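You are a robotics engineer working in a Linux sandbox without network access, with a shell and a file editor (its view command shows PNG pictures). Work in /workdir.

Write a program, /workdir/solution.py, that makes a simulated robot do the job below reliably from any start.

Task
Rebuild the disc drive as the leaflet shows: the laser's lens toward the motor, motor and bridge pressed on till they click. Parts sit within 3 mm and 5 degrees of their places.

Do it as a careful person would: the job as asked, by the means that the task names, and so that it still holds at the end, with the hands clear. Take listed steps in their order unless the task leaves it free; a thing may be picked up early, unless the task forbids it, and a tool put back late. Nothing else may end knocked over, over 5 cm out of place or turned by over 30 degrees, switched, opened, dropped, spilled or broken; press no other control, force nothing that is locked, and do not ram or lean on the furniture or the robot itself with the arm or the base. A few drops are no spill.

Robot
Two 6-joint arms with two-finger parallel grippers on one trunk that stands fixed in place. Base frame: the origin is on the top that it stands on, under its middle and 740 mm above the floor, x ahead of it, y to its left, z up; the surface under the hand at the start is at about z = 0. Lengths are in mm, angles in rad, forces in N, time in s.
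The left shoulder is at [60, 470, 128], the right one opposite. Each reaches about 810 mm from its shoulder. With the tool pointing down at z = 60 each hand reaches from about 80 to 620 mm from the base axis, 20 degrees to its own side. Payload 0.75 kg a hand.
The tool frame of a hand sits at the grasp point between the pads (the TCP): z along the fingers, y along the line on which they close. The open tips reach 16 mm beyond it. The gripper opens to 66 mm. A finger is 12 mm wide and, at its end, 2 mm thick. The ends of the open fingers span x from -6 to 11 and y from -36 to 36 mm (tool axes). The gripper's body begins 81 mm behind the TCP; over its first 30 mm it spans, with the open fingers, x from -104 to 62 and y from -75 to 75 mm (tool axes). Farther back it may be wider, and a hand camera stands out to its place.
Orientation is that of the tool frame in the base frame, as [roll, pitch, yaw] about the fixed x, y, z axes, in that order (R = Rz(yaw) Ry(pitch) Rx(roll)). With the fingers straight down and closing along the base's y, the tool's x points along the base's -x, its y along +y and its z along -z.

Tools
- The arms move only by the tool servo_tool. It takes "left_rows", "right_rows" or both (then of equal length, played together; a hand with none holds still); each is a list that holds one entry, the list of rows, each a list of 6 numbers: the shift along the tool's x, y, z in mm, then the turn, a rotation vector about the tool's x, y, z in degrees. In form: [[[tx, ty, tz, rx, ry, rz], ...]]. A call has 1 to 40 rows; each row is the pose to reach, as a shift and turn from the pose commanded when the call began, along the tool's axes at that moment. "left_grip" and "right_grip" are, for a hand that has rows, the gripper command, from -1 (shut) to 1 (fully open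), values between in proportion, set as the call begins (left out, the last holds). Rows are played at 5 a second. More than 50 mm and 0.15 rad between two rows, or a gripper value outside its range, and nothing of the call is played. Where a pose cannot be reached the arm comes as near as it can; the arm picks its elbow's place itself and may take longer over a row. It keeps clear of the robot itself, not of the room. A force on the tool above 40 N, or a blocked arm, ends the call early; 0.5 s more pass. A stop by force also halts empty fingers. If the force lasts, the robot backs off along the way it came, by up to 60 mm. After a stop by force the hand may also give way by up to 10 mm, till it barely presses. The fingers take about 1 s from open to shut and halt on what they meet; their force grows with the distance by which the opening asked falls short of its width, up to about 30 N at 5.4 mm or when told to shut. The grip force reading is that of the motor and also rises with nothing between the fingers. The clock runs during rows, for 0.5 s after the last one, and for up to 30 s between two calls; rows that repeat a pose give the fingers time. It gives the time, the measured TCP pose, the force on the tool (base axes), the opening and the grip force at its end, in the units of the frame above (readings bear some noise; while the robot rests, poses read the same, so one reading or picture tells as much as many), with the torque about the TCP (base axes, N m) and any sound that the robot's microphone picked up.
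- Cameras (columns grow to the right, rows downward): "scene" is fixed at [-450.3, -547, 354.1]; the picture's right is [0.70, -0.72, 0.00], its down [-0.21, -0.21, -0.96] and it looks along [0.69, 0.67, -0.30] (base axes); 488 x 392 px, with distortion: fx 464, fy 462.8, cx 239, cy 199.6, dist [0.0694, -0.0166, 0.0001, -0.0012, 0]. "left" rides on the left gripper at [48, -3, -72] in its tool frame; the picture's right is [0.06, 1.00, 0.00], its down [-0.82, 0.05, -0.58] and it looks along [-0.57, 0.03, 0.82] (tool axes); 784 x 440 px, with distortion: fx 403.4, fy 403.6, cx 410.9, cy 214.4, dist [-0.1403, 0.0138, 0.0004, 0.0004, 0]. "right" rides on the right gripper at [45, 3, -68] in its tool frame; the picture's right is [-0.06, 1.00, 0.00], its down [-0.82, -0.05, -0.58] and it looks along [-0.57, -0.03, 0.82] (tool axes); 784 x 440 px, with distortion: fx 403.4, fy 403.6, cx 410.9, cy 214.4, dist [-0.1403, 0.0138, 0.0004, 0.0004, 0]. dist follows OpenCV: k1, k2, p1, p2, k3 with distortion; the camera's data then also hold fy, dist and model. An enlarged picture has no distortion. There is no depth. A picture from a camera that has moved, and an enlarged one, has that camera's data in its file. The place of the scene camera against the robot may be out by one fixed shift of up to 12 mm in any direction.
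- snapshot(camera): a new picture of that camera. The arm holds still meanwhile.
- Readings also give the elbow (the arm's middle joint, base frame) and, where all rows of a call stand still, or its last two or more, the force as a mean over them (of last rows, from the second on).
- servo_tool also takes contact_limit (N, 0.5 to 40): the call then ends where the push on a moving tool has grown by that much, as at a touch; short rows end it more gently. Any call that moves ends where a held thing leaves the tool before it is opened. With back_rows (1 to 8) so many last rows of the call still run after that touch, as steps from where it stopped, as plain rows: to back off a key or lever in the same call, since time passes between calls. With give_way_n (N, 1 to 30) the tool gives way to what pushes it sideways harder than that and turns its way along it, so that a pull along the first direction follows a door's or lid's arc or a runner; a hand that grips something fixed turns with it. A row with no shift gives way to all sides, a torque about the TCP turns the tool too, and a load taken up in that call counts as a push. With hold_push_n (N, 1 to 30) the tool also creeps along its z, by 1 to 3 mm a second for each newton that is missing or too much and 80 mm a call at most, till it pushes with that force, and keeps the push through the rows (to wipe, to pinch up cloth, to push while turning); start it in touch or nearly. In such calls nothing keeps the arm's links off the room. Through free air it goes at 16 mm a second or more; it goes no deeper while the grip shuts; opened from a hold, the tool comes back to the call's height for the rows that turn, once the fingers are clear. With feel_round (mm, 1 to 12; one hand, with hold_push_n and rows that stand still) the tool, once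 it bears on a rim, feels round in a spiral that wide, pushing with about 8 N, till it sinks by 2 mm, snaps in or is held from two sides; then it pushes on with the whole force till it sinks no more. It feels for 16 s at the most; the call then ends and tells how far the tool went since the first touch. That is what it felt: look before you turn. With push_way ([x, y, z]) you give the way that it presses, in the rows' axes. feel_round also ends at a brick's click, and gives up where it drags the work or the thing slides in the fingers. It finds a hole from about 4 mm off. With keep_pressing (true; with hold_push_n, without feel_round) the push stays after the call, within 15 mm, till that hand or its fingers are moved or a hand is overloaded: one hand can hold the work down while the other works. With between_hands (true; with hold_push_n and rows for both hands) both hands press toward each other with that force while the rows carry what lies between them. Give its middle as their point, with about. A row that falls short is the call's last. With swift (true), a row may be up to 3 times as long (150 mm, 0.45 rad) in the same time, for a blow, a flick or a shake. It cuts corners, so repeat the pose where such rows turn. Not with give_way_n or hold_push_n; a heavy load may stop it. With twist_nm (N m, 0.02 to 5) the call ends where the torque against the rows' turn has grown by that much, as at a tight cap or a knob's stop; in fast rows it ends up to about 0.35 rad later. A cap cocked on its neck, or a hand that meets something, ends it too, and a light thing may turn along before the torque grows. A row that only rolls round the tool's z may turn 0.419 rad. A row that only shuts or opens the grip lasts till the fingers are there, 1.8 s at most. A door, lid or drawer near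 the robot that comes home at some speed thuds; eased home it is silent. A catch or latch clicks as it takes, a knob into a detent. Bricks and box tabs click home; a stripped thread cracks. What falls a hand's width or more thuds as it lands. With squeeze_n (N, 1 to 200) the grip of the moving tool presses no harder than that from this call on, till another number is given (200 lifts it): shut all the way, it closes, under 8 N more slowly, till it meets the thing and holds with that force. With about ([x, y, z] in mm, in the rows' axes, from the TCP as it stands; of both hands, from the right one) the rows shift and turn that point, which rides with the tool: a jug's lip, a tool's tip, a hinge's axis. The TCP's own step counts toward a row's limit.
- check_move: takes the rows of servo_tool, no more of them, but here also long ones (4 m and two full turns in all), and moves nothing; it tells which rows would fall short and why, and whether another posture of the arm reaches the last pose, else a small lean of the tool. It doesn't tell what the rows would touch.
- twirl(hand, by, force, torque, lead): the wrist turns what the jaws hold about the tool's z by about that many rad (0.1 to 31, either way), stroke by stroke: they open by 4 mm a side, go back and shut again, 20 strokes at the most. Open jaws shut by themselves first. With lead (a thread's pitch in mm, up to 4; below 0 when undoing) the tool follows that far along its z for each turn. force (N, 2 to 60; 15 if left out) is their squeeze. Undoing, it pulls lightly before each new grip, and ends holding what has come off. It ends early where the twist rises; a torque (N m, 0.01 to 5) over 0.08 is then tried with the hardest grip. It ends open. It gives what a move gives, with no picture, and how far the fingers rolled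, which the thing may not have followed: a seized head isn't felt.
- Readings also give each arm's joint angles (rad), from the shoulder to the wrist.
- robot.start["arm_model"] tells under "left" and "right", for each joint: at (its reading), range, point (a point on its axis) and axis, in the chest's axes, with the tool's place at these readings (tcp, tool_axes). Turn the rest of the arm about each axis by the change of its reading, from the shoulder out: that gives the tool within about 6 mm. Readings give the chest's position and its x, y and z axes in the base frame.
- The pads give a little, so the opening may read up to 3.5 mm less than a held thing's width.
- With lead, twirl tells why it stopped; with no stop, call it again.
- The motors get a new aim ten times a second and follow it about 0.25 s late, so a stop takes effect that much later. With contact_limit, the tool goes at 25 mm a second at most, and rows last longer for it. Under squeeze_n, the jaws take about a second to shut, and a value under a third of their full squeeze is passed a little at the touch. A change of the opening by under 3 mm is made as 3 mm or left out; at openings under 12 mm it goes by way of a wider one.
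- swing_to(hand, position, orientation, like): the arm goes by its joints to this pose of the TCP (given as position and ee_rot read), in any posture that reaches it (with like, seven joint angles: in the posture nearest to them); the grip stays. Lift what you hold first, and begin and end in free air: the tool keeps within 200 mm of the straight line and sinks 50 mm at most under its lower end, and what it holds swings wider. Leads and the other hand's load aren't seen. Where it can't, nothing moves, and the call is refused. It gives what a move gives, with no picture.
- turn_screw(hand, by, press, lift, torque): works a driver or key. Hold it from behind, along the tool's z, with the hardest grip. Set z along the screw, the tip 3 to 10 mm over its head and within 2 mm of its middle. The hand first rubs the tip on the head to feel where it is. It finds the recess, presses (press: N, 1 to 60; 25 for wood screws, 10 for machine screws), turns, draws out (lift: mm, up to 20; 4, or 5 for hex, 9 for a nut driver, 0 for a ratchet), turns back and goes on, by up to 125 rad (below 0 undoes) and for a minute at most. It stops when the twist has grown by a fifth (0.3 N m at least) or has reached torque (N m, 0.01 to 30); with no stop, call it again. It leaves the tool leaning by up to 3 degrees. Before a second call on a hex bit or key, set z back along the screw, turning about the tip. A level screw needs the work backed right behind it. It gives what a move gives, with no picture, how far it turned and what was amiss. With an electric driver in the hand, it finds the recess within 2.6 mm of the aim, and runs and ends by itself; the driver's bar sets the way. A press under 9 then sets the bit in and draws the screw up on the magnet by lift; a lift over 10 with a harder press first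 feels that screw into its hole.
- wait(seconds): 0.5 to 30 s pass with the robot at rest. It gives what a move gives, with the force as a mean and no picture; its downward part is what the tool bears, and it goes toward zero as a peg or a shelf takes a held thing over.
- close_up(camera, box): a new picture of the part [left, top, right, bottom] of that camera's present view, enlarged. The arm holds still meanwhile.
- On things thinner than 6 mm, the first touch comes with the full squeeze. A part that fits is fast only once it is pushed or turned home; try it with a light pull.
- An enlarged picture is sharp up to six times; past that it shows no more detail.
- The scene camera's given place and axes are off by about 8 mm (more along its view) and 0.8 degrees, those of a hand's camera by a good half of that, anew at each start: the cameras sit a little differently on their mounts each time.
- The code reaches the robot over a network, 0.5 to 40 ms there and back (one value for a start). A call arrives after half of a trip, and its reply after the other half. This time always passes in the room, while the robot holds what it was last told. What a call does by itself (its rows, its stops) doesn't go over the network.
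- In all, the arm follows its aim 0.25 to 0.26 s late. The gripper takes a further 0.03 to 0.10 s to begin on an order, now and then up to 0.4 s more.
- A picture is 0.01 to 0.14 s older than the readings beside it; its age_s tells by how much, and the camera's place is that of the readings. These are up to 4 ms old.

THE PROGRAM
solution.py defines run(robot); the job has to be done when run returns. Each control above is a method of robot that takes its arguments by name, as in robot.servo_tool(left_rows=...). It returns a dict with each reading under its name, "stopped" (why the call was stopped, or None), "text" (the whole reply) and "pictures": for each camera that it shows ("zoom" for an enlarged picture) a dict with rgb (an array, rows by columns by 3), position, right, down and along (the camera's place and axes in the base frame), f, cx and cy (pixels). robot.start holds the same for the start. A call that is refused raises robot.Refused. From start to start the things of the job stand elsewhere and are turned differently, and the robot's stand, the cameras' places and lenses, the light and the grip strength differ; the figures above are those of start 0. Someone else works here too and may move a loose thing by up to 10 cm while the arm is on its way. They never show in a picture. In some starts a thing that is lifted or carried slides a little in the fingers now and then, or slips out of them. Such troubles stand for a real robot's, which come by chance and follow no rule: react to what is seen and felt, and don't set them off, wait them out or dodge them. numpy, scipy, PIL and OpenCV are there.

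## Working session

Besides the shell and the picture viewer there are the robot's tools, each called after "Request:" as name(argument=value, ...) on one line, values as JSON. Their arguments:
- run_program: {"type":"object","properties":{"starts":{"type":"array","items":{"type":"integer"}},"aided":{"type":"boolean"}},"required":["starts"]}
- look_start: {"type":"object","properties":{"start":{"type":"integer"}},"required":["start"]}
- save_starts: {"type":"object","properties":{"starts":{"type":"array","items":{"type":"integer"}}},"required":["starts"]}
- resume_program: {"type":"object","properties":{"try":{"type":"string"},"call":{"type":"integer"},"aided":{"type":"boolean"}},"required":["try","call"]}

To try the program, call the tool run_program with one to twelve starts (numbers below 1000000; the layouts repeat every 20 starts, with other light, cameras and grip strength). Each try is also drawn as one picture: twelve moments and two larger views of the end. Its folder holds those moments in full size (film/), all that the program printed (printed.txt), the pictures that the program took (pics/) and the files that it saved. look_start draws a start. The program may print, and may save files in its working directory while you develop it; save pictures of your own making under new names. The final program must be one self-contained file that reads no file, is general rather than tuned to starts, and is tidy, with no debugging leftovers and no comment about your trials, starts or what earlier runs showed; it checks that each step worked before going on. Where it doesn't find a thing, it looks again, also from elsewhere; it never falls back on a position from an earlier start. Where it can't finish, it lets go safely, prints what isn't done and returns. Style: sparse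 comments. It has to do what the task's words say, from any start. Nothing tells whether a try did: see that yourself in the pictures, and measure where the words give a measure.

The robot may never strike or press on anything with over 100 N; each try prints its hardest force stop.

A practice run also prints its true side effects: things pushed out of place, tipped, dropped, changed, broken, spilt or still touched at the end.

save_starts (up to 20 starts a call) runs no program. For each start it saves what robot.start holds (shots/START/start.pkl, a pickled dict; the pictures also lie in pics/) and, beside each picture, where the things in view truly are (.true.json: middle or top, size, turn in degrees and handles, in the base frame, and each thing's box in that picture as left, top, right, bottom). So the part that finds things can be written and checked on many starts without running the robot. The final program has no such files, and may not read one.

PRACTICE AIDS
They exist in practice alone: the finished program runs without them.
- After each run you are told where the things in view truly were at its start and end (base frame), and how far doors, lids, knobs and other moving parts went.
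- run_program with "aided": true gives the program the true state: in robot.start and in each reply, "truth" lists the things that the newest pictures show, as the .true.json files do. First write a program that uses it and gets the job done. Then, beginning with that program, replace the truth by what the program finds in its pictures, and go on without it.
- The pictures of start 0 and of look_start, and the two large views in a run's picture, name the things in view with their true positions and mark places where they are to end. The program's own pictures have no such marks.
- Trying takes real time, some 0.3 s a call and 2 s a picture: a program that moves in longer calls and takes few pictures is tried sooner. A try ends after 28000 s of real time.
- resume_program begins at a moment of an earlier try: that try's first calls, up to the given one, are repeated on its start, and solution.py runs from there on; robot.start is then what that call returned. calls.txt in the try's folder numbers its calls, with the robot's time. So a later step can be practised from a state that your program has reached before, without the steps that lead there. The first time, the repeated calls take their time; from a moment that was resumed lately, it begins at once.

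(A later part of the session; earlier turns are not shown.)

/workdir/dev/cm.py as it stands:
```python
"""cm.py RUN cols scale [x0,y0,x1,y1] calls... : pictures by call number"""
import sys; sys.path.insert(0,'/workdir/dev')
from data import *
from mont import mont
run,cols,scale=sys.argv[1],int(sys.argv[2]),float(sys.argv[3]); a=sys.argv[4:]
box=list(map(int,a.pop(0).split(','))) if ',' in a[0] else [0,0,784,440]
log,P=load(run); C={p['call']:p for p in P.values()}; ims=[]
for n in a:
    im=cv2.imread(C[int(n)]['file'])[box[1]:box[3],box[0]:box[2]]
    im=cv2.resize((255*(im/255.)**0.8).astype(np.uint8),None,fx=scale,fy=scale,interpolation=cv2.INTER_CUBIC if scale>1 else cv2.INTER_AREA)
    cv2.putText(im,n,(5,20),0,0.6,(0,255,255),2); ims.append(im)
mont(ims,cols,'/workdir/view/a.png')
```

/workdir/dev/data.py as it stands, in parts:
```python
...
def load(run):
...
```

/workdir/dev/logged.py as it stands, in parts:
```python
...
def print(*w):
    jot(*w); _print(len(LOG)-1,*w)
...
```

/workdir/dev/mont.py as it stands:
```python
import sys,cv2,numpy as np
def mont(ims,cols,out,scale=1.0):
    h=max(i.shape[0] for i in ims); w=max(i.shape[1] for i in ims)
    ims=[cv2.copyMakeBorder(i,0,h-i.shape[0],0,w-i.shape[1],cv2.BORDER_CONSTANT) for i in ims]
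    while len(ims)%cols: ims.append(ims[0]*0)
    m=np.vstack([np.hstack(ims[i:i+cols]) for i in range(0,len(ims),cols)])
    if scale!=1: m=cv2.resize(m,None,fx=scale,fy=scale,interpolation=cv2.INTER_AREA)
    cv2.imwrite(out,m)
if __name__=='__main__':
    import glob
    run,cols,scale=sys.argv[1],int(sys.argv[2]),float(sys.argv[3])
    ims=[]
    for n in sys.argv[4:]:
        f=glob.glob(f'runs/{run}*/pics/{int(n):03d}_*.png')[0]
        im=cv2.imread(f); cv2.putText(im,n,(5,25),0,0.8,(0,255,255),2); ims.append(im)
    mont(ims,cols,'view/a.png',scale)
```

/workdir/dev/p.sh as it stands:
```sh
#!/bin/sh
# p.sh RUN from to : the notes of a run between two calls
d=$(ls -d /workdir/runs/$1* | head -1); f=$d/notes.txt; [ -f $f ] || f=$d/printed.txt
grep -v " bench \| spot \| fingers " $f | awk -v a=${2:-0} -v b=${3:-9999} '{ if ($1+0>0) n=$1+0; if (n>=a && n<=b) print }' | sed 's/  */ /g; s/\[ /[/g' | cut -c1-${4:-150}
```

```bash
cd /workdir; dev/p.sh 019_start149 225 560 150 | grep -v " search \|in hand\|line up"; echo; dev/p.sh 019_start140 330 520 150 | grep -v " search \|line up"
```

```text
226 lowered to 6 [0.1 0.3 6.5] turn 0.2 force [0.9 -0.6 1.7] None
228 lowered to -1.5 [0.1 0.4 0.2] turn 0.3 force [-0.3 -1.2 10.5] None
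232 verify small gear [-15.5 -45.6 11.1] yaw 4.0 tilt 0.4 q 0.70 (e 0.79 m 0.79 c 0.79 s 1.00) off [0. 0.4 -0.2]
232 ===== large gear t 300.8
232 plan left cost 5.5 seat tool [115. 86. 34.] [0.15 -0.11 -0.98] [-0.78 0.6 -0.18]
239 inspect large gear [113.5 86.5 10. ] yaw 7.3 tilt 0.8 q 0.74 (e 0.87 m 0.88 c 0.73 s 1.00) moved [-1.4 0.4 1.9]
239 plan left cost 4.7 seat tool [113. 87. 36.] [0.15 -0.11 -0.98] [-0.78 0.6 -0.18]
242 take miss [-0.6 -0.1 0.4] None [-4.6 4. 1.3]
243 gripped 12.2 32.7
INJECTED drop of large gear [15. -6. 106.]
trouble: the large gear left the fingers
300 plan left cost 8.9 seat tool [83. 45. 49.] [-0. -0.04 -1. ] [-1. 0.06 -0. ]
304 inspect large gear [77.5 46.9 20.5] yaw 10.2 tilt 34.2 q 0.33 (e 0.57 m 0.58 c 0.45 s 1.00) moved [3.9 2.7 -3.4]
trouble: the large gear is not where it was seen
314 plan left cost 18.4 rest tool [163. 84. 46.] [0.1 -0.21 -0.97] [0.98 -0.15 0.14]
319 inspect large gear [182. 55.8 0.2] yaw 18.5 tilt 0.1 q 0.09 (e 0.18 m 0.18 c 0.25 s 0.84) moved [17.9 -24.1 -19.7]
trouble: the large gear is not where it was seen
341 plan left cost 83.0 rest tool [175. 109. 34.] [0.1 -0.04 -0.99] [0.97 0.22 0.09]
349 shaken 0.46 0.53
349 inspect large gear [181.3 134.4 27.7] yaw -140.0 tilt 76.0 q 0.13 (e 0.70 m 0.67 c 0.26 s 1.49) moved [-2.9 25.3 14.2]
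349 plan left cost 11.1 rest tool [158. 136. 41.] [0.66 -0.12 -0.74] [0.75 0.16 0.64]
352 inspect large gear [194.3 144.2 -0.4] yaw 26.3 tilt 0.1 q 0.05 (e 0.09 m 0.09 c 0.24 s 1.00) moved [21.2 9.8 -21.7]
trouble: the large gear is not where it was seen
374 plan right cost 24.8 rest tool [169. -15. 37.] [0.18 0.22 -0.96] [0.9 0.36 0.25]
379 inspect large gear [181.3 22.5 -0.4] yaw 16.3 tilt 0.1 q 0.04 (e 0.10 m 0.09 c 0.22 s 0.96) moved [9.8 33.2 -11.4]
trouble: the large gear is not where it was seen
400 plan left cost 10.1 seat tool [73. 47. 60.] [-0.16 -0.16 -0.98] [-0.98 0.1 0.14]
404 inspect large gear [77.2 46.3 19.5] yaw -9.6 tilt 27.3 q 0.14 (e 0.30 m 0.32 c 0.39 s 1.00) moved [15.8 1.3 -15.5]
trouble: the large gear is not where it was seen
411 plan left cost 24.5 rest tool [169. 16. 36.] [0.17 -0.36 -0.92] [0.97 -0.1 0.22]
416 inspect large gear [189.7 -6.3 17.4] yaw -118.9 tilt 64.6 q 0.18 (e 0.52 m 0.51 c 0.24 s 0.98) moved [12.8 -21.6 1.8]
trouble: the large gear is not where it was seen
459 plan left cost 39.2 rest tool [179. 102. 37.] [0.29 -0.12 -0.95] [-0.96 0.03 -0.29]
465 inspect large gear [168.2 109.7 12.5] yaw -1.5 tilt 60.0 q 0.33 (e 0.61 m 0.62 c 0.42 s 2.51) moved [-1. 9.8 -2.1]
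trouble: the large gear is not where it was seen
trouble: no large gear was found
551 plan left cost 8.5 seat tool [86. 47. 45.] [0.07 -0.14 -0.99] [-0.98 0.18 -0.09]
555 inspect large gear [77.4 46.9 20.3] yaw 24.1 tilt 34.1 q 0.36 (e 0.61 m 0.62 c 0.46 s 1.00) moved [-0.8 1.7 1.4]
555 plan left cost 9.0 seat tool [86. 48. 46.] [0.06 -0.1 -0.99] [-0.99 0.13 -0.07]
558 take miss [0.1 -0.9 0.6] None [-1.6 2.3 1.5]
559 gripped 12.5 33.1

330 inspect small gear [110.3 -272.4 9.6] yaw 34.4 tilt 0.1 q 0.71 (e 0.78 m 0.79 c 0.83 s 1.00) moved [-2. 3.9 4.8]
330 plan right cost 4.0 seat tool [113. -271. 34.] [-0. -0. -1.] [-0.83 -0.56 0. ]
333 take miss [-0. 1.4 0.3] None [0.6 -0.3 2.2]
334 gripped 12.9 28.8
340 in hand small gear score 0.68 m 0.69 n 139 change [-0. 0. 0.1 -0.2 0.2 0.1] open 12.9 True
344 in hand small gear score 0.74 m 0.74 n 138 change [-0. 0. 0. -0.1 -0.1 0. ] open 12.9 True
348 in hand small gear score 0.76 m 0.76 n 138 change [0. 0. -0. -0. 0.1 0.1] open 12.9 True
350 in hand small gear score 0.72 m 0.72 n 137 change [-0. -0. 0.1 0.2 0.1 0.1] open 12.9 True
350 lowered to 6 [-0.6 -0.2 5.9] turn 0.3 force [1. 1.1 3. ] None
352 in hand small gear score 0.77 m 0.76 n 138 change [0. 0. -0.1 -0. -0.1 0.2] open 12.9 True
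352 lowered to -1.5 [-0.4 -0.4 0.1] turn 0.3 force [0.3 0.3 8.9] None
356 verify small gear [-16. -46.2 11. ] yaw -0.8 tilt 0.3 q 0.68 (e 0.78 m 0.78 c 0.77 s 1.00) off [-0.5 -0.2 -0.3]
356 ===== large gear t 498.9
356 plan right cost 2.8 seat tool [102. -133. 32.] [0.01 -0.01 -1. ] [-0.62 -0.78 -0. ]
359 inspect large gear [99. -134.9 10.2] yaw 6.5 tilt 0.4 q 0.78 (e 0.92 m 0.92 c 0.73 s 0.99) moved [-1.1 0.9 2.8]
359 plan right cost 2.8 seat tool [101. -133. 35.] [0.01 0. -1. ] [-0.62 -0.78 -0. ]
362 take miss [-0.1 -0.3 0.1] None [0.8 0.2 1.6]
363 gripped 12.9 29.3
368 in hand large gear score 0.85 m 0.83 n 193 change [-0.6 -0. 0. 0.2 -0.2 0.2] open 12.9 True
371 in hand large gear score 0.84 m 0.84 n 193 change [-0. -0. 0. 0. -0.1 0.1] open 12.9 True
373 in hand large gear score 0.91 m 0.90 n 193 change [0. 0. -0. -0. 0.1 0. ] open 12.9 True
373 lowered to 6 [-0.4 -0.1 5.8] turn 0.5 force [-0.2 1.6 2.7] None
375 in hand large gear score 0.90 m 0.89 n 193 change [-0. -0. 0. -0. -0. 0.] open 12.9 True
375 lowered to -1.5 [-0.3 0.4 -0.1] turn 0.5 force [-0.1 -1.6 8.6] None
379 verify large gear [-46.2 -45.5 11.1] yaw 8.5 tilt 0.7 q 0.42 (e 0.87 m 0.87 c 0.24 s 1.00) off [-0.2 0.5 -0.2]
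379 ===== deck t 529.7
386 plan left cost 2.7 seat tool [-45. 230. 35.] [-0.17 -0. -0.99] [-0.99 0. 0.17]
391 inspect deck [-50.2 229.6 17.6] yaw -0.0 tilt 0.4 q 0.65 (e 0.90 m 0.89 c 0.52 s 0.75) moved [0.1 -0.7 -0.1]
394 plan left cost 1.9 seat tool [-45. 229. 35.] [-0.18 0.01 -0.98] [-0.98 -0. 0.18]
397 take miss [0.6 -0.3 -0.7] None [1. 0.1 2.7]
398 gripped 55.4 28.5
INJECTED drop of deck [5. 20. 88.]
trouble: the deck left the fingers
trouble: no deck was found
464 plan left cost 14.0 seat tool [5. 113. 43.] [-0.13 -0.47 -0.88] [-0.99 0.08 0.1 ]
467 inspect deck [0.2 104.1 29. ] yaw 0.4 tilt 45.3 q 0.46 (e 0.73 m 0.72 c 0.41 s 0.76) moved [-0.3 1.9 2.3]
467 plan left cost 14.7 seat tool [3. 115. 45.] [0. -0.55 -0.84] [-1. -0.01 0. ]
470 inspect deck [0.6 104.1 28.4] yaw 0.4 tilt 44.8 q 0.45 (e 0.71 m 0.71 c 0.45 s 0.76) moved [0.4 -0. -0.6]
470 plan left cost 13.3 seat tool [3. 115. 44.] [0. -0.54 -0.84] [-1. -0.01 0. ]
473 take miss [-0.4 -0.6 -0.4] None [-2.3 3.6 2. ]
474 gripped 55.8 29.0
478 stopped stopped in row 4 (left hand): the held thing left the tool; the commanded pose is now the measured one
trouble: the deck left the fingers
507 shaken 0.58 0.85
514 plan left cost 21.2 seat tool [2. 112. 45.] [-0.17 -0.58 -0.79] [-0.98 0.16 0.1 ]
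517 inspect deck [-4.1 100.4 30.5] yaw -2.6 tilt 50.1 q 0.50 (e 0.79 m 0.79 c 0.41 s 0.76) moved [-0.1 0.9 0.3]
517 plan left cost 18.7 seat tool [2. 113. 45.] [-0.2 -0.6 -0.78] [-0.98 0.18 0.11]
520 take miss [-2.1 1.6 -1.8] None [-2.1 4.7 2.5]
```

```bash
cd /workdir; python3 dev/cm.py 019_start149 2 0.8 304 319 404 555; grep -n " spot " runs/019_start149/notes.txt | awk '$1+0>0' | sed 's/  */ /g' | awk -F'[: ]' '$2>245 && $2<555' | cut -c1-160 | head -70; dev/p.sh 019_start149 245 305 150
```

```text
181:256 spot large gear [ 172. -142. 18.] [ 164. -140. 14.4] yaw 14.2 tilt 49.6 q 0.37 (e 0.62 m 0.59 c 0.47 s 0.80)
184:259 spot large gear [171. -3. 18.] [161. 8.8 15.4] yaw 9.5 tilt 45.7 q 0.45 (e 0.83 m 0.80 c 0.51 s 0.68)
187:262 spot large gear [171. 111. 18.] [171.4 104.2 10.2] yaw 20.7 tilt 41.8 q 0.39 (e 0.85 m 0.80 c 0.28 s 2.53)
188:262 spot large gear [171. 2. 18.] [156.3 4.5 20. ] yaw 47.0 tilt 44.0 q 0.37 (e 0.70 m 0.67 c 0.36 s 1.18)
191:268 spot large gear [172. -48. 18.] [168.6 -56. 15.5] yaw 12.4 tilt 46.5 q 0.35 (e 0.78 m 0.75 c 0.27 s 2.32)
196:274 spot large gear [86. 47. 18.] [73.1 44.3 24.2] yaw 13.6 tilt 38.0 q 0.45 (e 0.58 m 0.59 c 0.75 s 0.91)
215:308 spot large gear [78. 44. 22.] [77.6 46.6 20.2] yaw 26.9 tilt 32.9 q 0.38 (e 0.58 m 0.56 c 0.54 s 1.00)
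216:308 spot large gear [175. -39. 18.] [162. -43.7 16.8] yaw -12.5 tilt 57.2 q 0.33 (e 0.70 m 0.66 c 0.49 s 0.64)
217:308 spot large gear [81. 39. 18.] [78.4 45.7 18.7] yaw 27.2 tilt 32.9 q 0.38 (e 0.58 m 0.56 c 0.54 s 1.00)
220:311 spot large gear [78. 44. 22.] [160.9 8.4 16.7] yaw 35.5 tilt 55.0 q 0.36 (e 0.65 m 0.61 c 0.46 s 0.76)
221:311 spot large gear [172. -1. 18.] [165.2 7.3 13.5] yaw 12.4 tilt 44.4 q 0.32 (e 0.57 m 0.57 c 0.43 s 0.83)
224:314 spot large gear [78. 44. 22.] [77.6 46.5 20.1] yaw 10.9 tilt 33.4 q 0.42 (e 0.63 m 0.60 c 0.56 s 1.01)
225:314 spot large gear [78. 36. 18.] [78.5 45. 18.6] yaw 10.7 tilt 33.2 q 0.41 (e 0.62 m 0.60 c 0.55 s 1.01)
226:314 spot large gear [170. 66. 18.] [157.5 80. 23. ] yaw -0.4 tilt 50.9 q 0.54 (e 0.84 m 0.78 c 0.51 s 2.77)
233:324 spot large gear [77. 39. 18.] [78.1 46.6 21.5] yaw 25.3 tilt 32.4 q 0.38 (e 0.64 m 0.62 c 0.46 s 1.00)
236:327 spot large gear [175. -19. 18.] [171.6 -24.4 9.6] yaw 17.2 tilt 50.4 q 0.37 (e 0.77 m 0.72 c 0.33 s 2.03)
237:327 spot large gear [81. 40. 18.] [78.9 44.8 17.9] yaw 11.7 tilt 31.8 q 0.35 (e 0.55 m 0.54 c 0.54 s 1.00)
238:327 spot large gear [175. 59. 18.] [157.2 76.2 23.3] yaw 22.3 tilt 58.9 q 0.31 (e 0.64 m 0.61 c 0.35 s 1.00)
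241:330 spot large gear [169. -58. 18.] [171.1 -56. 10.9] yaw 38.8 tilt 44.3 q 0.33 (e 0.64 m 0.64 c 0.36 s 1.76)
244:333 spot large gear [172. 72. 18.] [162.5 78.3 16.6] yaw -15.8 tilt 51.2 q 0.38 (e 0.73 m 0.68 c 0.47 s 0.70)
249:341 spot large gear [164. 80. 22.] [170.3 113.1 8.3] yaw 36.1 tilt 56.1 q 0.43 (e 0.77 m 0.73 c 0.54 s 1.27)
250:341 spot large gear [81. 49. 18.] [78.3 45.8 19.2] yaw -6.1 tilt 32.9 q 0.47 (e 0.66 m 0.63 c 0.62 s 0.97)
251:341 spot large gear [173. 105. 18.] [169. 109.1 10.7] yaw 17.4 tilt 55.4 q 0.54 (e 0.82 m 0.77 c 0.53 s 1.78)
262:357 spot large gear [173. 134. 22.] [166.7 90.5 12.2] yaw 1.2 tilt 50.8 q 0.36 (e 0.72 m 0.73 c 0.34 s 1.73)
263:357 spot large gear [175. 10. 18.] [167.2 7.6 11.3] yaw 27.3 tilt 50.5 q 0.44 (e 0.83 m 0.79 c 0.37 s 2.32)
264:357 spot large gear [81. 38. 18.] [78.1 46.1 19.6] yaw 12.2 tilt 32.3 q 0.43 (e 0.63 m 0.61 c 0.57 s 1.00)
265:357 spot large gear [175. 117. 18.] [169.8 106.3 10.1] yaw 3.3 tilt 48.9 q 0.32 (e 0.66 m 0.62 c 0.34 s 2.79)
268:360 spot large gear [173. 134. 22.] [165.1 105.7 17.9] yaw 17.9 tilt 68.3 q 0.32 (e 0.64 m 0.63 c 0.37 s 1.02)
269:360 spot large gear [77. 39. 18.] [78.3 46.3 20.6] yaw 25.6 tilt 32.4 q 0.39 (e 0.65 m 0.63 c 0.45 s 1.00)
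272:363 spot large gear [173. 134. 22.] [161. 76.2 10.5] yaw 6.4 tilt 50.4 q 0.33 (e 0.82 m 0.79 c 0.23 s 1.46)
273:363 spot large gear [172. 101. 18.] [162.3 99.7 17.2] yaw 6.3 tilt 57.6 q 0.39 (e 0.68 m 0.66 c 0.44 s 0.88)
280:374 spot large gear [81. 59. 18.] [77.9 46. 18.7] yaw 1.3 tilt 34.2 q 0.45 (e 0.66 m 0.65 c 0.57 s 1.00)
281:374 spot large gear [174. -10. 18.] [165.1 -10.7 14. ] yaw 18.6 tilt 49.7 q 0.46 (e 0.85 m 0.81 c 0.38 s 2.54)
288:383 spot large gear [172. -11. 22.] [167.3 62.5 18.2] yaw 10.7 tilt 64.3 q 0.32 (e 0.73 m 0.75 c 0.27 s 1.82)
289:383 spot large gear [77. 57. 18.] [78.5 44.5 19.7] yaw -5.8 tilt 31.7 q 0.38 (e 0.62 m 0.59 c 0.48 s 1.00)
294:389 spot large gear [172. -11. 22.] [166.8 47.1 14.9] yaw 13.1 tilt 57.7 q 0.40 (e 0.76 m 0.72 c 0.37 s 2.78)
295:389 spot large gear [178. 133. 18.] [163.2 111.3 20.1] yaw -0.2 tilt 63.8 q 0.31 (e 0.64 m 0.61 c 0.39 s 1.00)
300:397 spot large gear [78. 34. 18.] [78.2 45.3 19. ] yaw -2.0 tilt 33.4 q 0.43 (e 0.64 m 0.62 c 0.56 s 1.00)
301:397 spot large gear [170. 71. 18.] [162. 76.4 17.2] yaw -28.6 tilt 55.6 q 0.42 (e 0.70 m 0.65 c 0.49 s 0.80)
304:400 spot large gear [87. 47. 18.] [59.1 44.4 36.8] yaw 46.7 tilt 47.0 q 0.48 (e 0.66 m 0.60 c 0.66 s 1.21)
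308:404 spot large gear [65. 45. 22.] [77.6 46.4 20.3] yaw 10.1 tilt 33.9 q 0.36 (e 0.65 m 0.66 c 0.41 s 1.00)
312:408 spot large gear [65. 45. 22.] [77.6 46.7 20.2] yaw 13.3 tilt 32.6 q 0.38 (e 0.58 m 0.55 c 0.55 s 1.01)
313:408 spot large gear [81. 39. 18.] [78.8 45.3 18.1] yaw 12.5 tilt 31.9 q 0.38 (e 0.58 m 0.56 c 0.54 s 1.00)
314:408 spot large gear [175. -39. 18.] [162.5 -41.7 16. ] yaw 2.9 tilt 54.1 q 0.32 (e 0.67 m 0.62 c 0.44 s 0.69)
317:411 spot large gear [65. 45. 22.] [153. 11.3 25. ] yaw 21.0 tilt 53.8 q 0.38 (e 0.66 m 0.63 c 0.46 s 0.80)
318:411 spot large gear [172. 2. 18.] [165.3 9.9 13.3] yaw 5.4 tilt 45.6 q 0.46 (e 0.77 m 0.77 c 0.44 s 1.16)
325:420 spot large gear [77. 40. 18.] [78.3 46.8 20.8] yaw 10.7 tilt 33.5 q 0.37 (e 0.67 m 0.65 c 0.40 s 1.00)
330:426 spot large gear [83. 44. 18.] [79.1 44.8 17.7] yaw 18.0 tilt 33.9 q 0.42 (e 0.59 m 0.58 c 0.64 s 0.85)
337:437 spot large gear [ 171. -194. 18.] [ 167.9 -193.9 10.5] yaw 5.1 tilt 39.3 q 0.32 (e 0.70 m 0.74 c 0.51 s 0.61)
340:442 spot large gear [176. 111. 18.] [169. 99.8 15. ] yaw 17.6 tilt 63.0 q 0.41 (e 0.87 m 0.84 c 0.30 s 1.49)
345:450 spot large gear [ 173. -111. 18.] [ 167. -117.6 13.7] yaw -13.3 tilt 61.9 q 0.36 (e 0.71 m 0.68 c 0.37 s 0.82)
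350:456 spot large gear [83. 51. 18.] [80.3 47.2 15.4] yaw 24.4 tilt 32.7 q 0.38 (e 0.56 m 0.53 c 0.58 s 1.00)
356:465 spot large gear [175. 122. 18.] [163.6 112.8 20.1] yaw 3.4 tilt 58.8 q 0.34 (e 0.67 m 0.61 c 0.46 s 2.81)
360:469 spot large gear [177. 100. 22.] [166.7 96.6 14.9] yaw 25.7 tilt 68.5 q 0.34 (e 0.68 m 0.68 c 0.35 s 1.00)
361:469 spot large gear [ 176. -151. 18.] [ 168.7 -151.2 10.8] yaw 5.3 tilt 56.2 q 0.35 (e 0.66 m 0.64 c 0.39 s 0.83)
364:472 spot large gear [177. 100. 22.] [167. 7.1 11.7] yaw 26.1 tilt 50.6 q 0.35 (e 0.78 m 0.76 c 0.28 s 2.80)
365:472 spot large gear [175. -10. 18.] [167.2 -9.5 11.4] yaw 12.4 tilt 50.5 q 0.47 (e 0.84 m 0.80 c 0.40 s 2.61)
366:472 spot large gear [81. 40. 18.] [77.8 46.4 19.9] yaw 19.7 tilt 33.4 q 0.36 (e 0.57 m 0.56 c 0.53 s 1.00)
367:472 spot large gear [175. 60. 18.] [156.8 76.7 23.8] yaw 22.6 tilt 58.7 q 0.32 (e 0.65 m 0.62 c 0.36 s 1.00)
370:475 spot large gear [78. 34. 18.] [76.5 48.5 22.2] yaw 2.0 tilt 34.3 q 0.43 (e 0.65 m 0.62 c 0.56 s 1.00)
371:475 spot large gear [170. 68. 18.] [159.9 77.4 20. ] yaw 14.3 tilt 58.4 q 0.42 (e 0.74 m 0.69 c 0.51 s 0.82)
374:478 spot large gear [171. 55. 18.] [158.6 60.3 18. ] yaw 9.7 tilt 46.0 q 0.37 (e 0.71 m 0.64 c 0.51 s 0.67)
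375:478 spot large gear [ 171. -147. 18.] [ 161.3 -142.2 15.6] yaw 15.8 tilt 50.2 q 0.31 (e 0.62 m 0.61 c 0.35 s 0.98)
388:501 spot large gear [79. 40. 18.] [77.8 47.4 21.6] yaw 11.2 tilt 33.0 q 0.40 (e 0.68 m 0.65 c 0.45 s 0.99)
396:512 spot large gear [169. 102. 18.] [168. 101.9 8.4] yaw -4.5 tilt 49.4 q 0.36 (e 0.69 m 0.67 c 0.48 s 0.76)
401:518 spot large gear [169. -62. 18.] [162.7 -59.4 13.3] yaw -4.5 tilt 45.9 q 0.40 (e 0.83 m 0.79 c 0.53 s 0.60)
404:523 spot large gear [78. 34. 18.] [78.3 45.3 18.8] yaw 19.9 tilt 33.3 q 0.43 (e 0.64 m 0.62 c 0.55 s 1.00)
405:523 spot large gear [170. 73. 18.] [163.2 75. 16. ] yaw 3.9 tilt 56.1 q 0.37 (e 0.83 m 0.81 c 0.51 s 0.59)
412:534 spot large gear [177. 100. 22.] [165.7 108.8 15.6] yaw 18.6 tilt 66.6 q 0.34 (e 0.67 m 0.65 c 0.37 s 1.01)
413:534 spot large gear [178. 143. 18.] [163.9 109.3 19. ] yaw 22.6 tilt 64.5 q 0.33 (e 0.67 m 0.66 c 0.36 s 0.99)
252 search 81.3 left [-22. 93. 206.] ['large gear']
256 search 25.0 left [-96. 118. 206.] ['large gear']
259 search 6.4 left [-103. 9. 206.] ['large gear']
262 search 4.3 right [-23. -292. 205.] ['large gear']
268 search 2.9 right [-144. -294. 205.] ['large gear']
271 search 2.0 right [-138. 61. 189.] ['large gear']
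274 search 1.1 left [-51. 256. 206.] ['large gear']
279 search 0.7 left [-90. 191. 206.] ['large gear']
283 search 0.5 left [-6. 31. 189.] ['large gear']
286 search 0.5 right [-94. -444. 205.] ['large gear']
291 search 0.3 right [-298. -243. 205.] ['large gear']
295 search 0.3 left [50. 316. 206.] ['large gear']
300 plan left cost 8.9 seat tool [83. 45. 49.] [-0. -0.04 -1. ] [-1. 0.06 -0. ]
304 inspect large gear [77.5 46.9 20.5] yaw 10.2 tilt 34.2 q 0.33 (e 0.57 m 0.58 c 0.45 s 1.00) moved [3.9 2.7 -3.4]
trouble: the large gear is not where it was seen
304 search 42.8 left [-22. 167. 206.] ['large gear']
```

View /workdir/view/a.png

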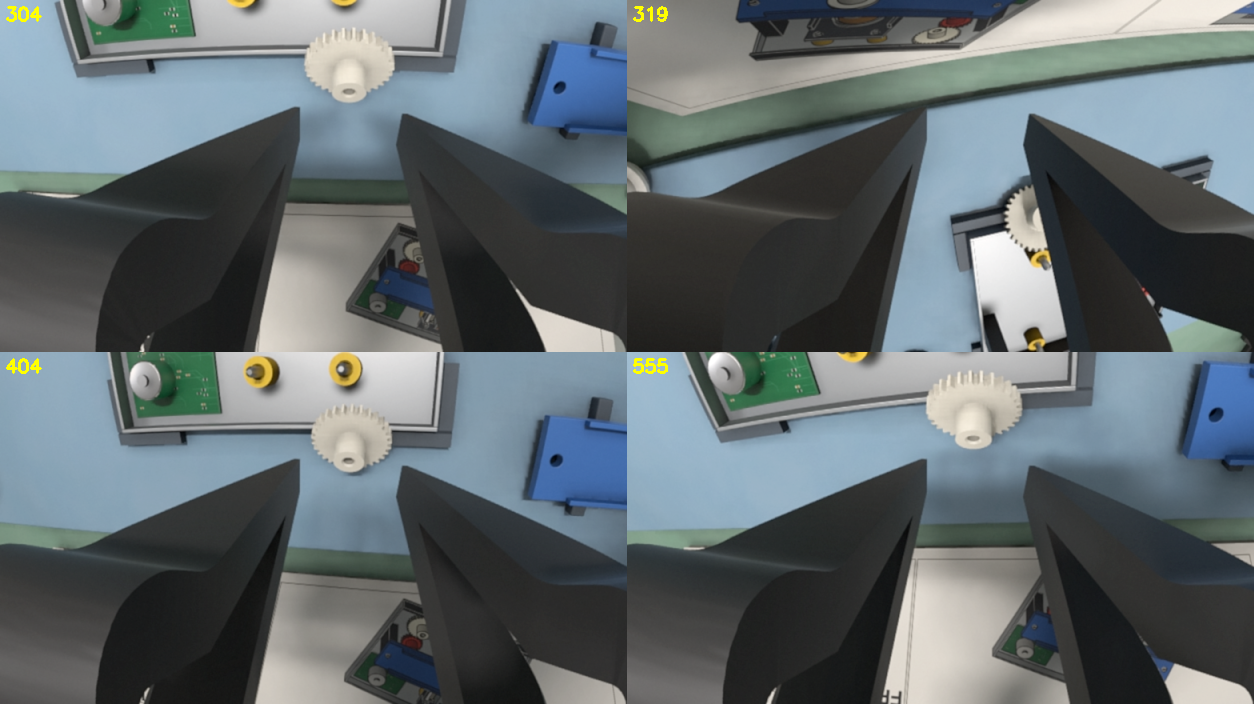

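```bash
cd /workdir; for r in 147 150; do echo "=== $r"; dev/p.sh 019_start$r 0 9999 150 | grep  "plan\|INJ\|trouble\|=====\|stopped\|bump" | tail -42 | cut -c1-120; done; cat dev/t_stats.py | head -40
```

```text
=== 147
82 ===== damper t 233.5
89 plan right cost 5.8 seat tool [-67. -326. 26.] [0. -0.01 -1. ] [0.28 -0.96 0.01]
106 plan right cost 5.3 seat tool [-66. -320. 28.] [-0. 0.02 -1. ] [0.27 -0.96 -0.02]
132 ===== damper t 274.8
150 plan right cost 4.5 seat tool [-113. -327. 27.] [-0. 0.01 -1. ] [0.73 -0.69 -0.01]
171 plan right cost 5.5 seat tool [-112. -328. 29.] [-0.01 0.01 -1. ] [0.8 -0.6 -0.02]
194 ===== damper t 317.6
198 plan right cost 23.6 rest tool [-22. -19. 31.] [-0.23 0.44 -0.87] [0.4 -0.77 -0.49]
202 plan right cost 21.2 rest tool [-22. -20. 32.] [-0.25 0.47 -0.84] [0.4 -0.74 -0.54]
218 plan right cost 3.5 seat tool [-8. -207. 29.] [-0.01 -0.01 -1. ] [-0.67 -0.75 0.02]
221 plan right cost 4.2 seat tool [-8. -207. 28.] [0.02 0.01 -1. ] [-0.61 -0.79 -0.02]
240 ===== small gear t 402.9
240 plan right cost 3.1 seat tool [116. -276. 30.] [-0. -0. -1.] [-0.96 -0.28 0. ]
244 plan right cost 3.4 seat tool [114. -273. 34.] [-0. 0. -1.] [-0.96 -0.28 0. ]
271 ===== large gear t 444.4
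271 plan right cost 2.6 seat tool [107. -181. 34.] [0. 0. -1.] [-0.7 -0.72 -0. ]
274 plan right cost 3.1 seat tool [106. -181. 35.] [0. 0. -1.] [-0.66 -0.75 -0. ]
294 ===== deck t 476.2
302 plan left cost 2.7 seat tool [-45. 233. 33.] [-0.17 -0. -0.99] [-0.99 -0.01 0.17]
311 plan left cost 1.9 seat tool [-44. 231. 34.] [-0.18 0. -0.98] [-0.98 0. 0.18]
330 ===== motor t 512.5
330 plan right cost 5.7 seat tool [70. -343. 40.] [-0.01 0.61 -0.79] [0.02 -0.79 -0.61]
337 plan right cost 5.9 seat tool [74. -353. 31.] [0.01 0.52 -0.85] [-0.02 -0.85 -0.52]
363 ===== laser block t 566.1
363 plan right cost 11.7 seat tool [-161. -163. 30.] [0.27 0.28 -0.92] [-0.7 -0.6 -0.39]
368 plan right cost 13.0 seat tool [-157. -160. 31.] [0.21 0.16 -0.96] [-0.75 -0.61 -0.27]
INJECTED drop of laser block [-157. -158. 143.]
trouble: the laser block left the fingers
388 plan right cost 11.8 seat tool [-163. -156. 30.] [0.23 0.28 -0.93] [-0.72 -0.59 -0.36]
396 plan right cost 12.3 seat tool [-163. -157. 31.] [0.3 0.26 -0.92] [-0.71 -0.58 -0.39]
420 synced stopped in row 2 (right hand): the force on the tool changed [-1.5 -1.5 0.1]
426 ===== bridge t 670.3
484 plan left cost 0.5 seat tool [85. 217. 33.] [0.01 -0. -1. ] [0. 1. -0.]
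488 plan left cost 0.6 seat tool [85. 218. 34.] [-0. 0. -1.] [-0. 1. 0.]
INJECTED drop of bridge [37. 70. 105.]
trouble: the bridge left the fingers
506 plan left cost 4.1 seat tool [64. 151. 36.] [0.31 -0.04 -0.95] [0.01 1. -0.04]
510 plan left cost 2.5 seat tool [68. 150. 34.] [0.02 -0.05 -1. ] [0.01 1. -0.05]
513 plan left cost 0.9 seat tool [68. 150. 35.] [-0.02 -0.04 -1. ] [0.01 1. -0.04]
541 ===== disc clamp t 870.9
541 plan left cost 2.0 seat tool [155. 284. 36.] [0.01 0.01 -1. ] [-0.88 0.47 -0. ]
545 plan left cost 2.2 seat tool [151. 283. 38.] [0. 0.01 -1. ] [-0.88 0.48 -0. ]
=== 150
87 ===== damper t 168.6
93 plan right cost 4.0 seat tool [-130. -253. 26.] [0. -0.01 -1. ] [-0.46 -0.89 0.01]
105 plan right cost 4.4 seat tool [-127. -246. 27.] [0.01 0. -1. ] [-0.51 -0.86 -0.01]
131 ===== damper t 211.9
146 plan right cost 4.0 seat tool [-95. -337. 28.] [-0.14 -0.09 -0.99] [-0.84 -0.51 0.16]
161 plan right cost 4.9 seat tool [-95. -337. 29.] [-0.14 -0.08 -0.99] [-0.89 -0.42 0.16]
184 ===== small gear t 249.5
184 plan right cost 3.0 seat tool [20. -282. 31.] [0.01 0.01 -1. ] [-0.8 -0.6 -0.01]
189 plan right cost 3.1 seat tool [19. -280. 35.] [0. 0. -1.] [-0.81 -0.59 -0. ]
211 ===== large gear t 285.1
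211 plan right cost 2.7 seat tool [113. -94. 32.] [0.01 0. -1. ] [-0.67 -0.74 -0.01]
214 plan right cost 2.8 seat tool [112. -94. 35.] [0.01 -0. -1. ] [-0.67 -0.74 -0.01]
236 ===== deck t 317.1
236 plan left cost 2.7 seat tool [-45. 230. 33.] [-0.17 0. -0.99] [-0.99 -0. 0.17]
241 plan left cost 2.0 seat tool [-44. 229. 35.] [-0.18 0.01 -0.98] [-0.98 0. 0.18]
260 ===== motor t 352.6
260 plan right cost 10.3 rest tool [25. -370. 28.] [-0.01 0.6 -0.8 ] [0.01 -0.8 -0.6 ]
267 plan right cost 9.5 rest tool [24. -368. 27.] [-0.01 0.62 -0.79] [0.01 -0.79 -0.62]
INJECTED drop of motor [1. -204. 61.]
trouble: the motor left the fingers
282 plan right cost 9.1 rest tool [39. -225. 33.] [-0.61 -0.16 -0.78] [-0.75 -0.19 0.63]
287 plan right cost 9.3 rest tool [40. -225. 34.] [-0.6 -0.14 -0.79] [-0.77 -0.18 0.61]
301 plan right cost 3.5 seat tool [-8. -206. 34.] [-0.01 0. -1. ] [-0.68 -0.74 0.01]
304 plan right cost 3.8 seat tool [-9. -205. 33.] [0. -0.01 -1. ] [-0.71 -0.7 0.01]
326 ===== laser block t 469.3
326 plan right cost 5.5 seat tool [85. -362. 25.] [-0.23 0.5 -0.84] [-0.14 0.83 0.54]
334 plan right cost 7.0 seat tool [82. -362. 29.] [0.02 0.42 -0.91] [-0.14 0.9 0.41]
337 plan right cost 6.4 seat tool [82. -364. 29.] [-0.07 0.43 -0.9 ] [-0.12 0.89 0.43]
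INJECTED drop of laser block [33. 3. 84.]
trouble: the laser block left the fingers
355 plan right cost 9.1 seat tool [93. -47. 35.] [-0.42 -0. -0.91] [0.8 -0.47 -0.37]
360 plan right cost 9.8 seat tool [89. -47. 40.] [-0.33 -0.07 -0.94] [0.83 -0.49 -0.25]
378 ===== bridge t 554.6
388 plan left cost 1.5 seat tool [86. 218. 33.] [0.01 0. -1. ] [-0. 1. 0.]
394 plan left cost 0.6 seat tool [85. 219. 34.] [0. 0. -1.] [-0. 1. 0.]
INJECTED drop of bridge [18. 46. 106.]
trouble: the bridge left the fingers
411 plan left cost 3.6 seat tool [54. 124. 40.] [0.27 -0.1 -0.96] [-0.03 0.99 -0.11]
415 plan left cost 3.4 seat tool [55. 124. 39.] [0.2 -0.11 -0.97] [-0.03 0.99 -0.12]
439 ===== disc clamp t 668.0
439 plan left cost 2.1 seat tool [-150. 220. 38.] [-0.01 0. -1. ] [-0.21 0.98 0. ]
443 plan left cost 3.0 seat tool [-148. 218. 36.] [0. 0. -1.] [-0.11 0.99 0. ]
import sys,re,glob,collections,numpy as np,os
rows=collections.defaultdict(list)
for d in sorted(sum((glob.glob('/workdir/runs/%s*'%a) for a in sys.argv[1:]),[])):
    f=d+'/notes.txt' if os.path.exists(d+'/notes.txt') else d+'/printed.txt'
    kind=None;last=None;n=0;side=None;nl=0
    for l in open(f):
        m=re.match(r'\d+ ===== (.*) t ',l)
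        if m: kind=m[1]
        m=re.match(r'\d+ bench (\w+)',l)
        if m: side=m[1]
        m=re.match(r'\d+ line up \[(.*)\] turn (.*)',l)
        if m: last=np.r_[np.array(m[1].split(),float),float(m[2])]; nl+=1
        m=re.match(r'(\d+) lowered to (\S+) \[(.*?)\] turn (\S+) force \[(.*?)\]',l)
        if m and last is not None:
            p=np.array(m[3].split(),float); h=float(m[2])
            ok=np.hypot(*p[:2])<2.8 and p[2]<max(h+4,3.5 if kind in('motor','bridge') else 0)
            rows[kind].append((os.path.basename(d),int(m[1]),side,nl,last,p,ok,float(m[5].split()[2]))); last=None; nl=0
for k,v in rows.items():
    print(k,len(v),'ok',sum(r[6] for r in v),'looks/try %.1f'%np.mean([r[3] for r in v]),'mean in',np.mean([r[5] for r in v if r[6]],0).round(2),'sd',np.std([r[5] for r in v if r[6]],0).round(2))
    for r in v:
        if not r[6]: print('    ',r[0],r[1],r[2],r[3],r[4],r[5],r[7])
```

```bash
cd /workdir; cat dev/cmds.py; cat dev/st.py; python3 - <<'E'
import json,glob
for s in (7,10):
    for t in json.load(open(f'/workdir/shots/{s}/pics/000_scene.true.json')) if isinstance(json.load(open(f'/workdir/shots/{s}/pics/000_scene.true.json')),list) else json.load(open(f'/workdir/shots/{s}/pics/000_scene.true.json')).values():
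        print(s,str(t)[:230])
E
ls runs/019_start150 runs/019_start150/film; tail -30 runs/019_start150/printed.txt | cut -c1-300
```

```text
import sys; sys.path[:0]=['/workdir/src','/workdir/dev']
import pickle,glob
from g_job import *
np.set_printoptions(precision=1,suppress=True,linewidth=170)
def commands(run):
    """per servo call: (call, side, q_cmd rows, q read, force, torque, stopped, kw); commands are exact only after a stop"""
    log=pickle.load(open(glob.glob(f'/workdir/runs/{run}*')[0]+'/log.pkl','rb'))
    class R: start=log[0][2]
    A={s:Arm(R,s) for s in('left','right')}; out=[]
    for i,(n,kw,rep) in enumerate(log):
        if n!='servo_tool': continue
        s='left' if 'left_rows' in kw else 'right'; a=A[s]; q0=a.q
        aims=[a.command@pose(rot(np.radians(r[3:])),r[:3]) for r in kw[s+'_rows'][0]]
        a.take(rep); a.command=a.read if a.stopped else aims[-1]
        out.append(dict(call=i,side=s,cmd=np.array([a.joints(T) for T in aims]),q0=q0,q=a.q,F=a.force,M=np.array(rep[s+'_ft_torque']),stopped=a.stopped,kw=kw,arm=a,read=a.read,heard=rep.get('heard')))
    return out
if __name__=='__main__':
    for c in commands(sys.argv[1]):
        if int(sys.argv[2])<=c['call']<=int(sys.argv[3]):
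            a=c['arm']; J=jacobian(lambda q:gap(a.forward(q),c['read']),c['q']); tau=J[:3].T@c['F']/1000+J[3:].T@c['M']
            print(c['call'],c['side'][0],len(c['cmd']),'dq',(c['q']-c['q0'])*1e3,'lead',(c['cmd'][-1]-c['q'])*1e3,'tau',tau,'F',c['F'],c['heard'] or '','STOP' if c['stopped'] else '')
"""a job as checkpointed, without a robot"""
import sys,glob,pickle,zlib,io,time
sys.path[:0]=['/workdir/src','/workdir/dev']
from g_job import *
import g_job
np.set_printoptions(precision=2,suppress=True,linewidth=170)
class NoRobot:
    class Refused(Exception): pass
    def check_move(s,**k): return {'text':'fine'}
def state(run,call):
    f=io.BytesIO(zlib.decompress(open(glob.glob(f'/workdir/runs/{run}*')[0]+f'/state_{call}.bin','rb').read())); n,pics=pickle.load(f)
    class U(pickle.Unpickler):
        def persistent_load(s,i):
            if i=='robot': return NoRobot()
            a,b=i.split(':')
            if a=='kind': return [k for k in KINDS if k.name==b][0]
            if a=='class': return vars(g_job)[b]
            p=Picture.__new__(Picture); vars(p).update(pics[b]); return p
    return U(f).load()
7 0.0
7 [{'name': 'rubber damper', 'centre': [370.0, -240.0, 14.0], 'size': [14.0, 14.0, 12.0], 'yaw': -180.0, 'tilt': 0, 'foot_top_z': [8.0, 20.0]}, {'name': 'rubber damper', 'centre': [160.0, -295.0, 14.0], 'size': [14.0, 14.0, 12.0], '
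10 0.0
10 [{'name': 'rubber damper', 'centre': [222.0, -248.0, 14.0], 'size': [14.0, 14.0, 12.0], 'yaw': -113.0, 'tilt': 0, 'foot_top_z': [8.0, 20.0], 'box': [316, 206, 324, 213]}, {'name': 'rubber damper', 'centre': [220.0, -213.0, 14.0], 
runs/019_start150:
calls.txt
film
film.png
log.pkl
notes.pkl
notes.txt
pics
printed.txt
solution.py
state_131.bin
state_184.bin
state_211.bin
state_236.bin
state_260.bin
state_27.bin
state_326.bin
state_378.bin
state_439.bin
state_59.bin
state_87.bin

runs/019_start150/film:
00_0s.png
01_33s.png
02_78s.png
03_102s.png
04_130s.png
05_165s.png
06_233s.png
07_291s.png
08_362s.png
09_452s.png
10_628s.png
11_708s.png
276 INJECTED drop of motor [   1. -204.   61.]
276 trouble: the motor left the fingers
349 INJECTED drop of laser block [33.  3. 84.]
349 trouble: the laser block left the fingers
405 INJECTED drop of bridge [ 18.  46. 106.]
405 trouble: the bridge left the fingers
467 the drive is rebuilt
467 calls 468 pics 87 real 1860 cpu 182 began 89767
```

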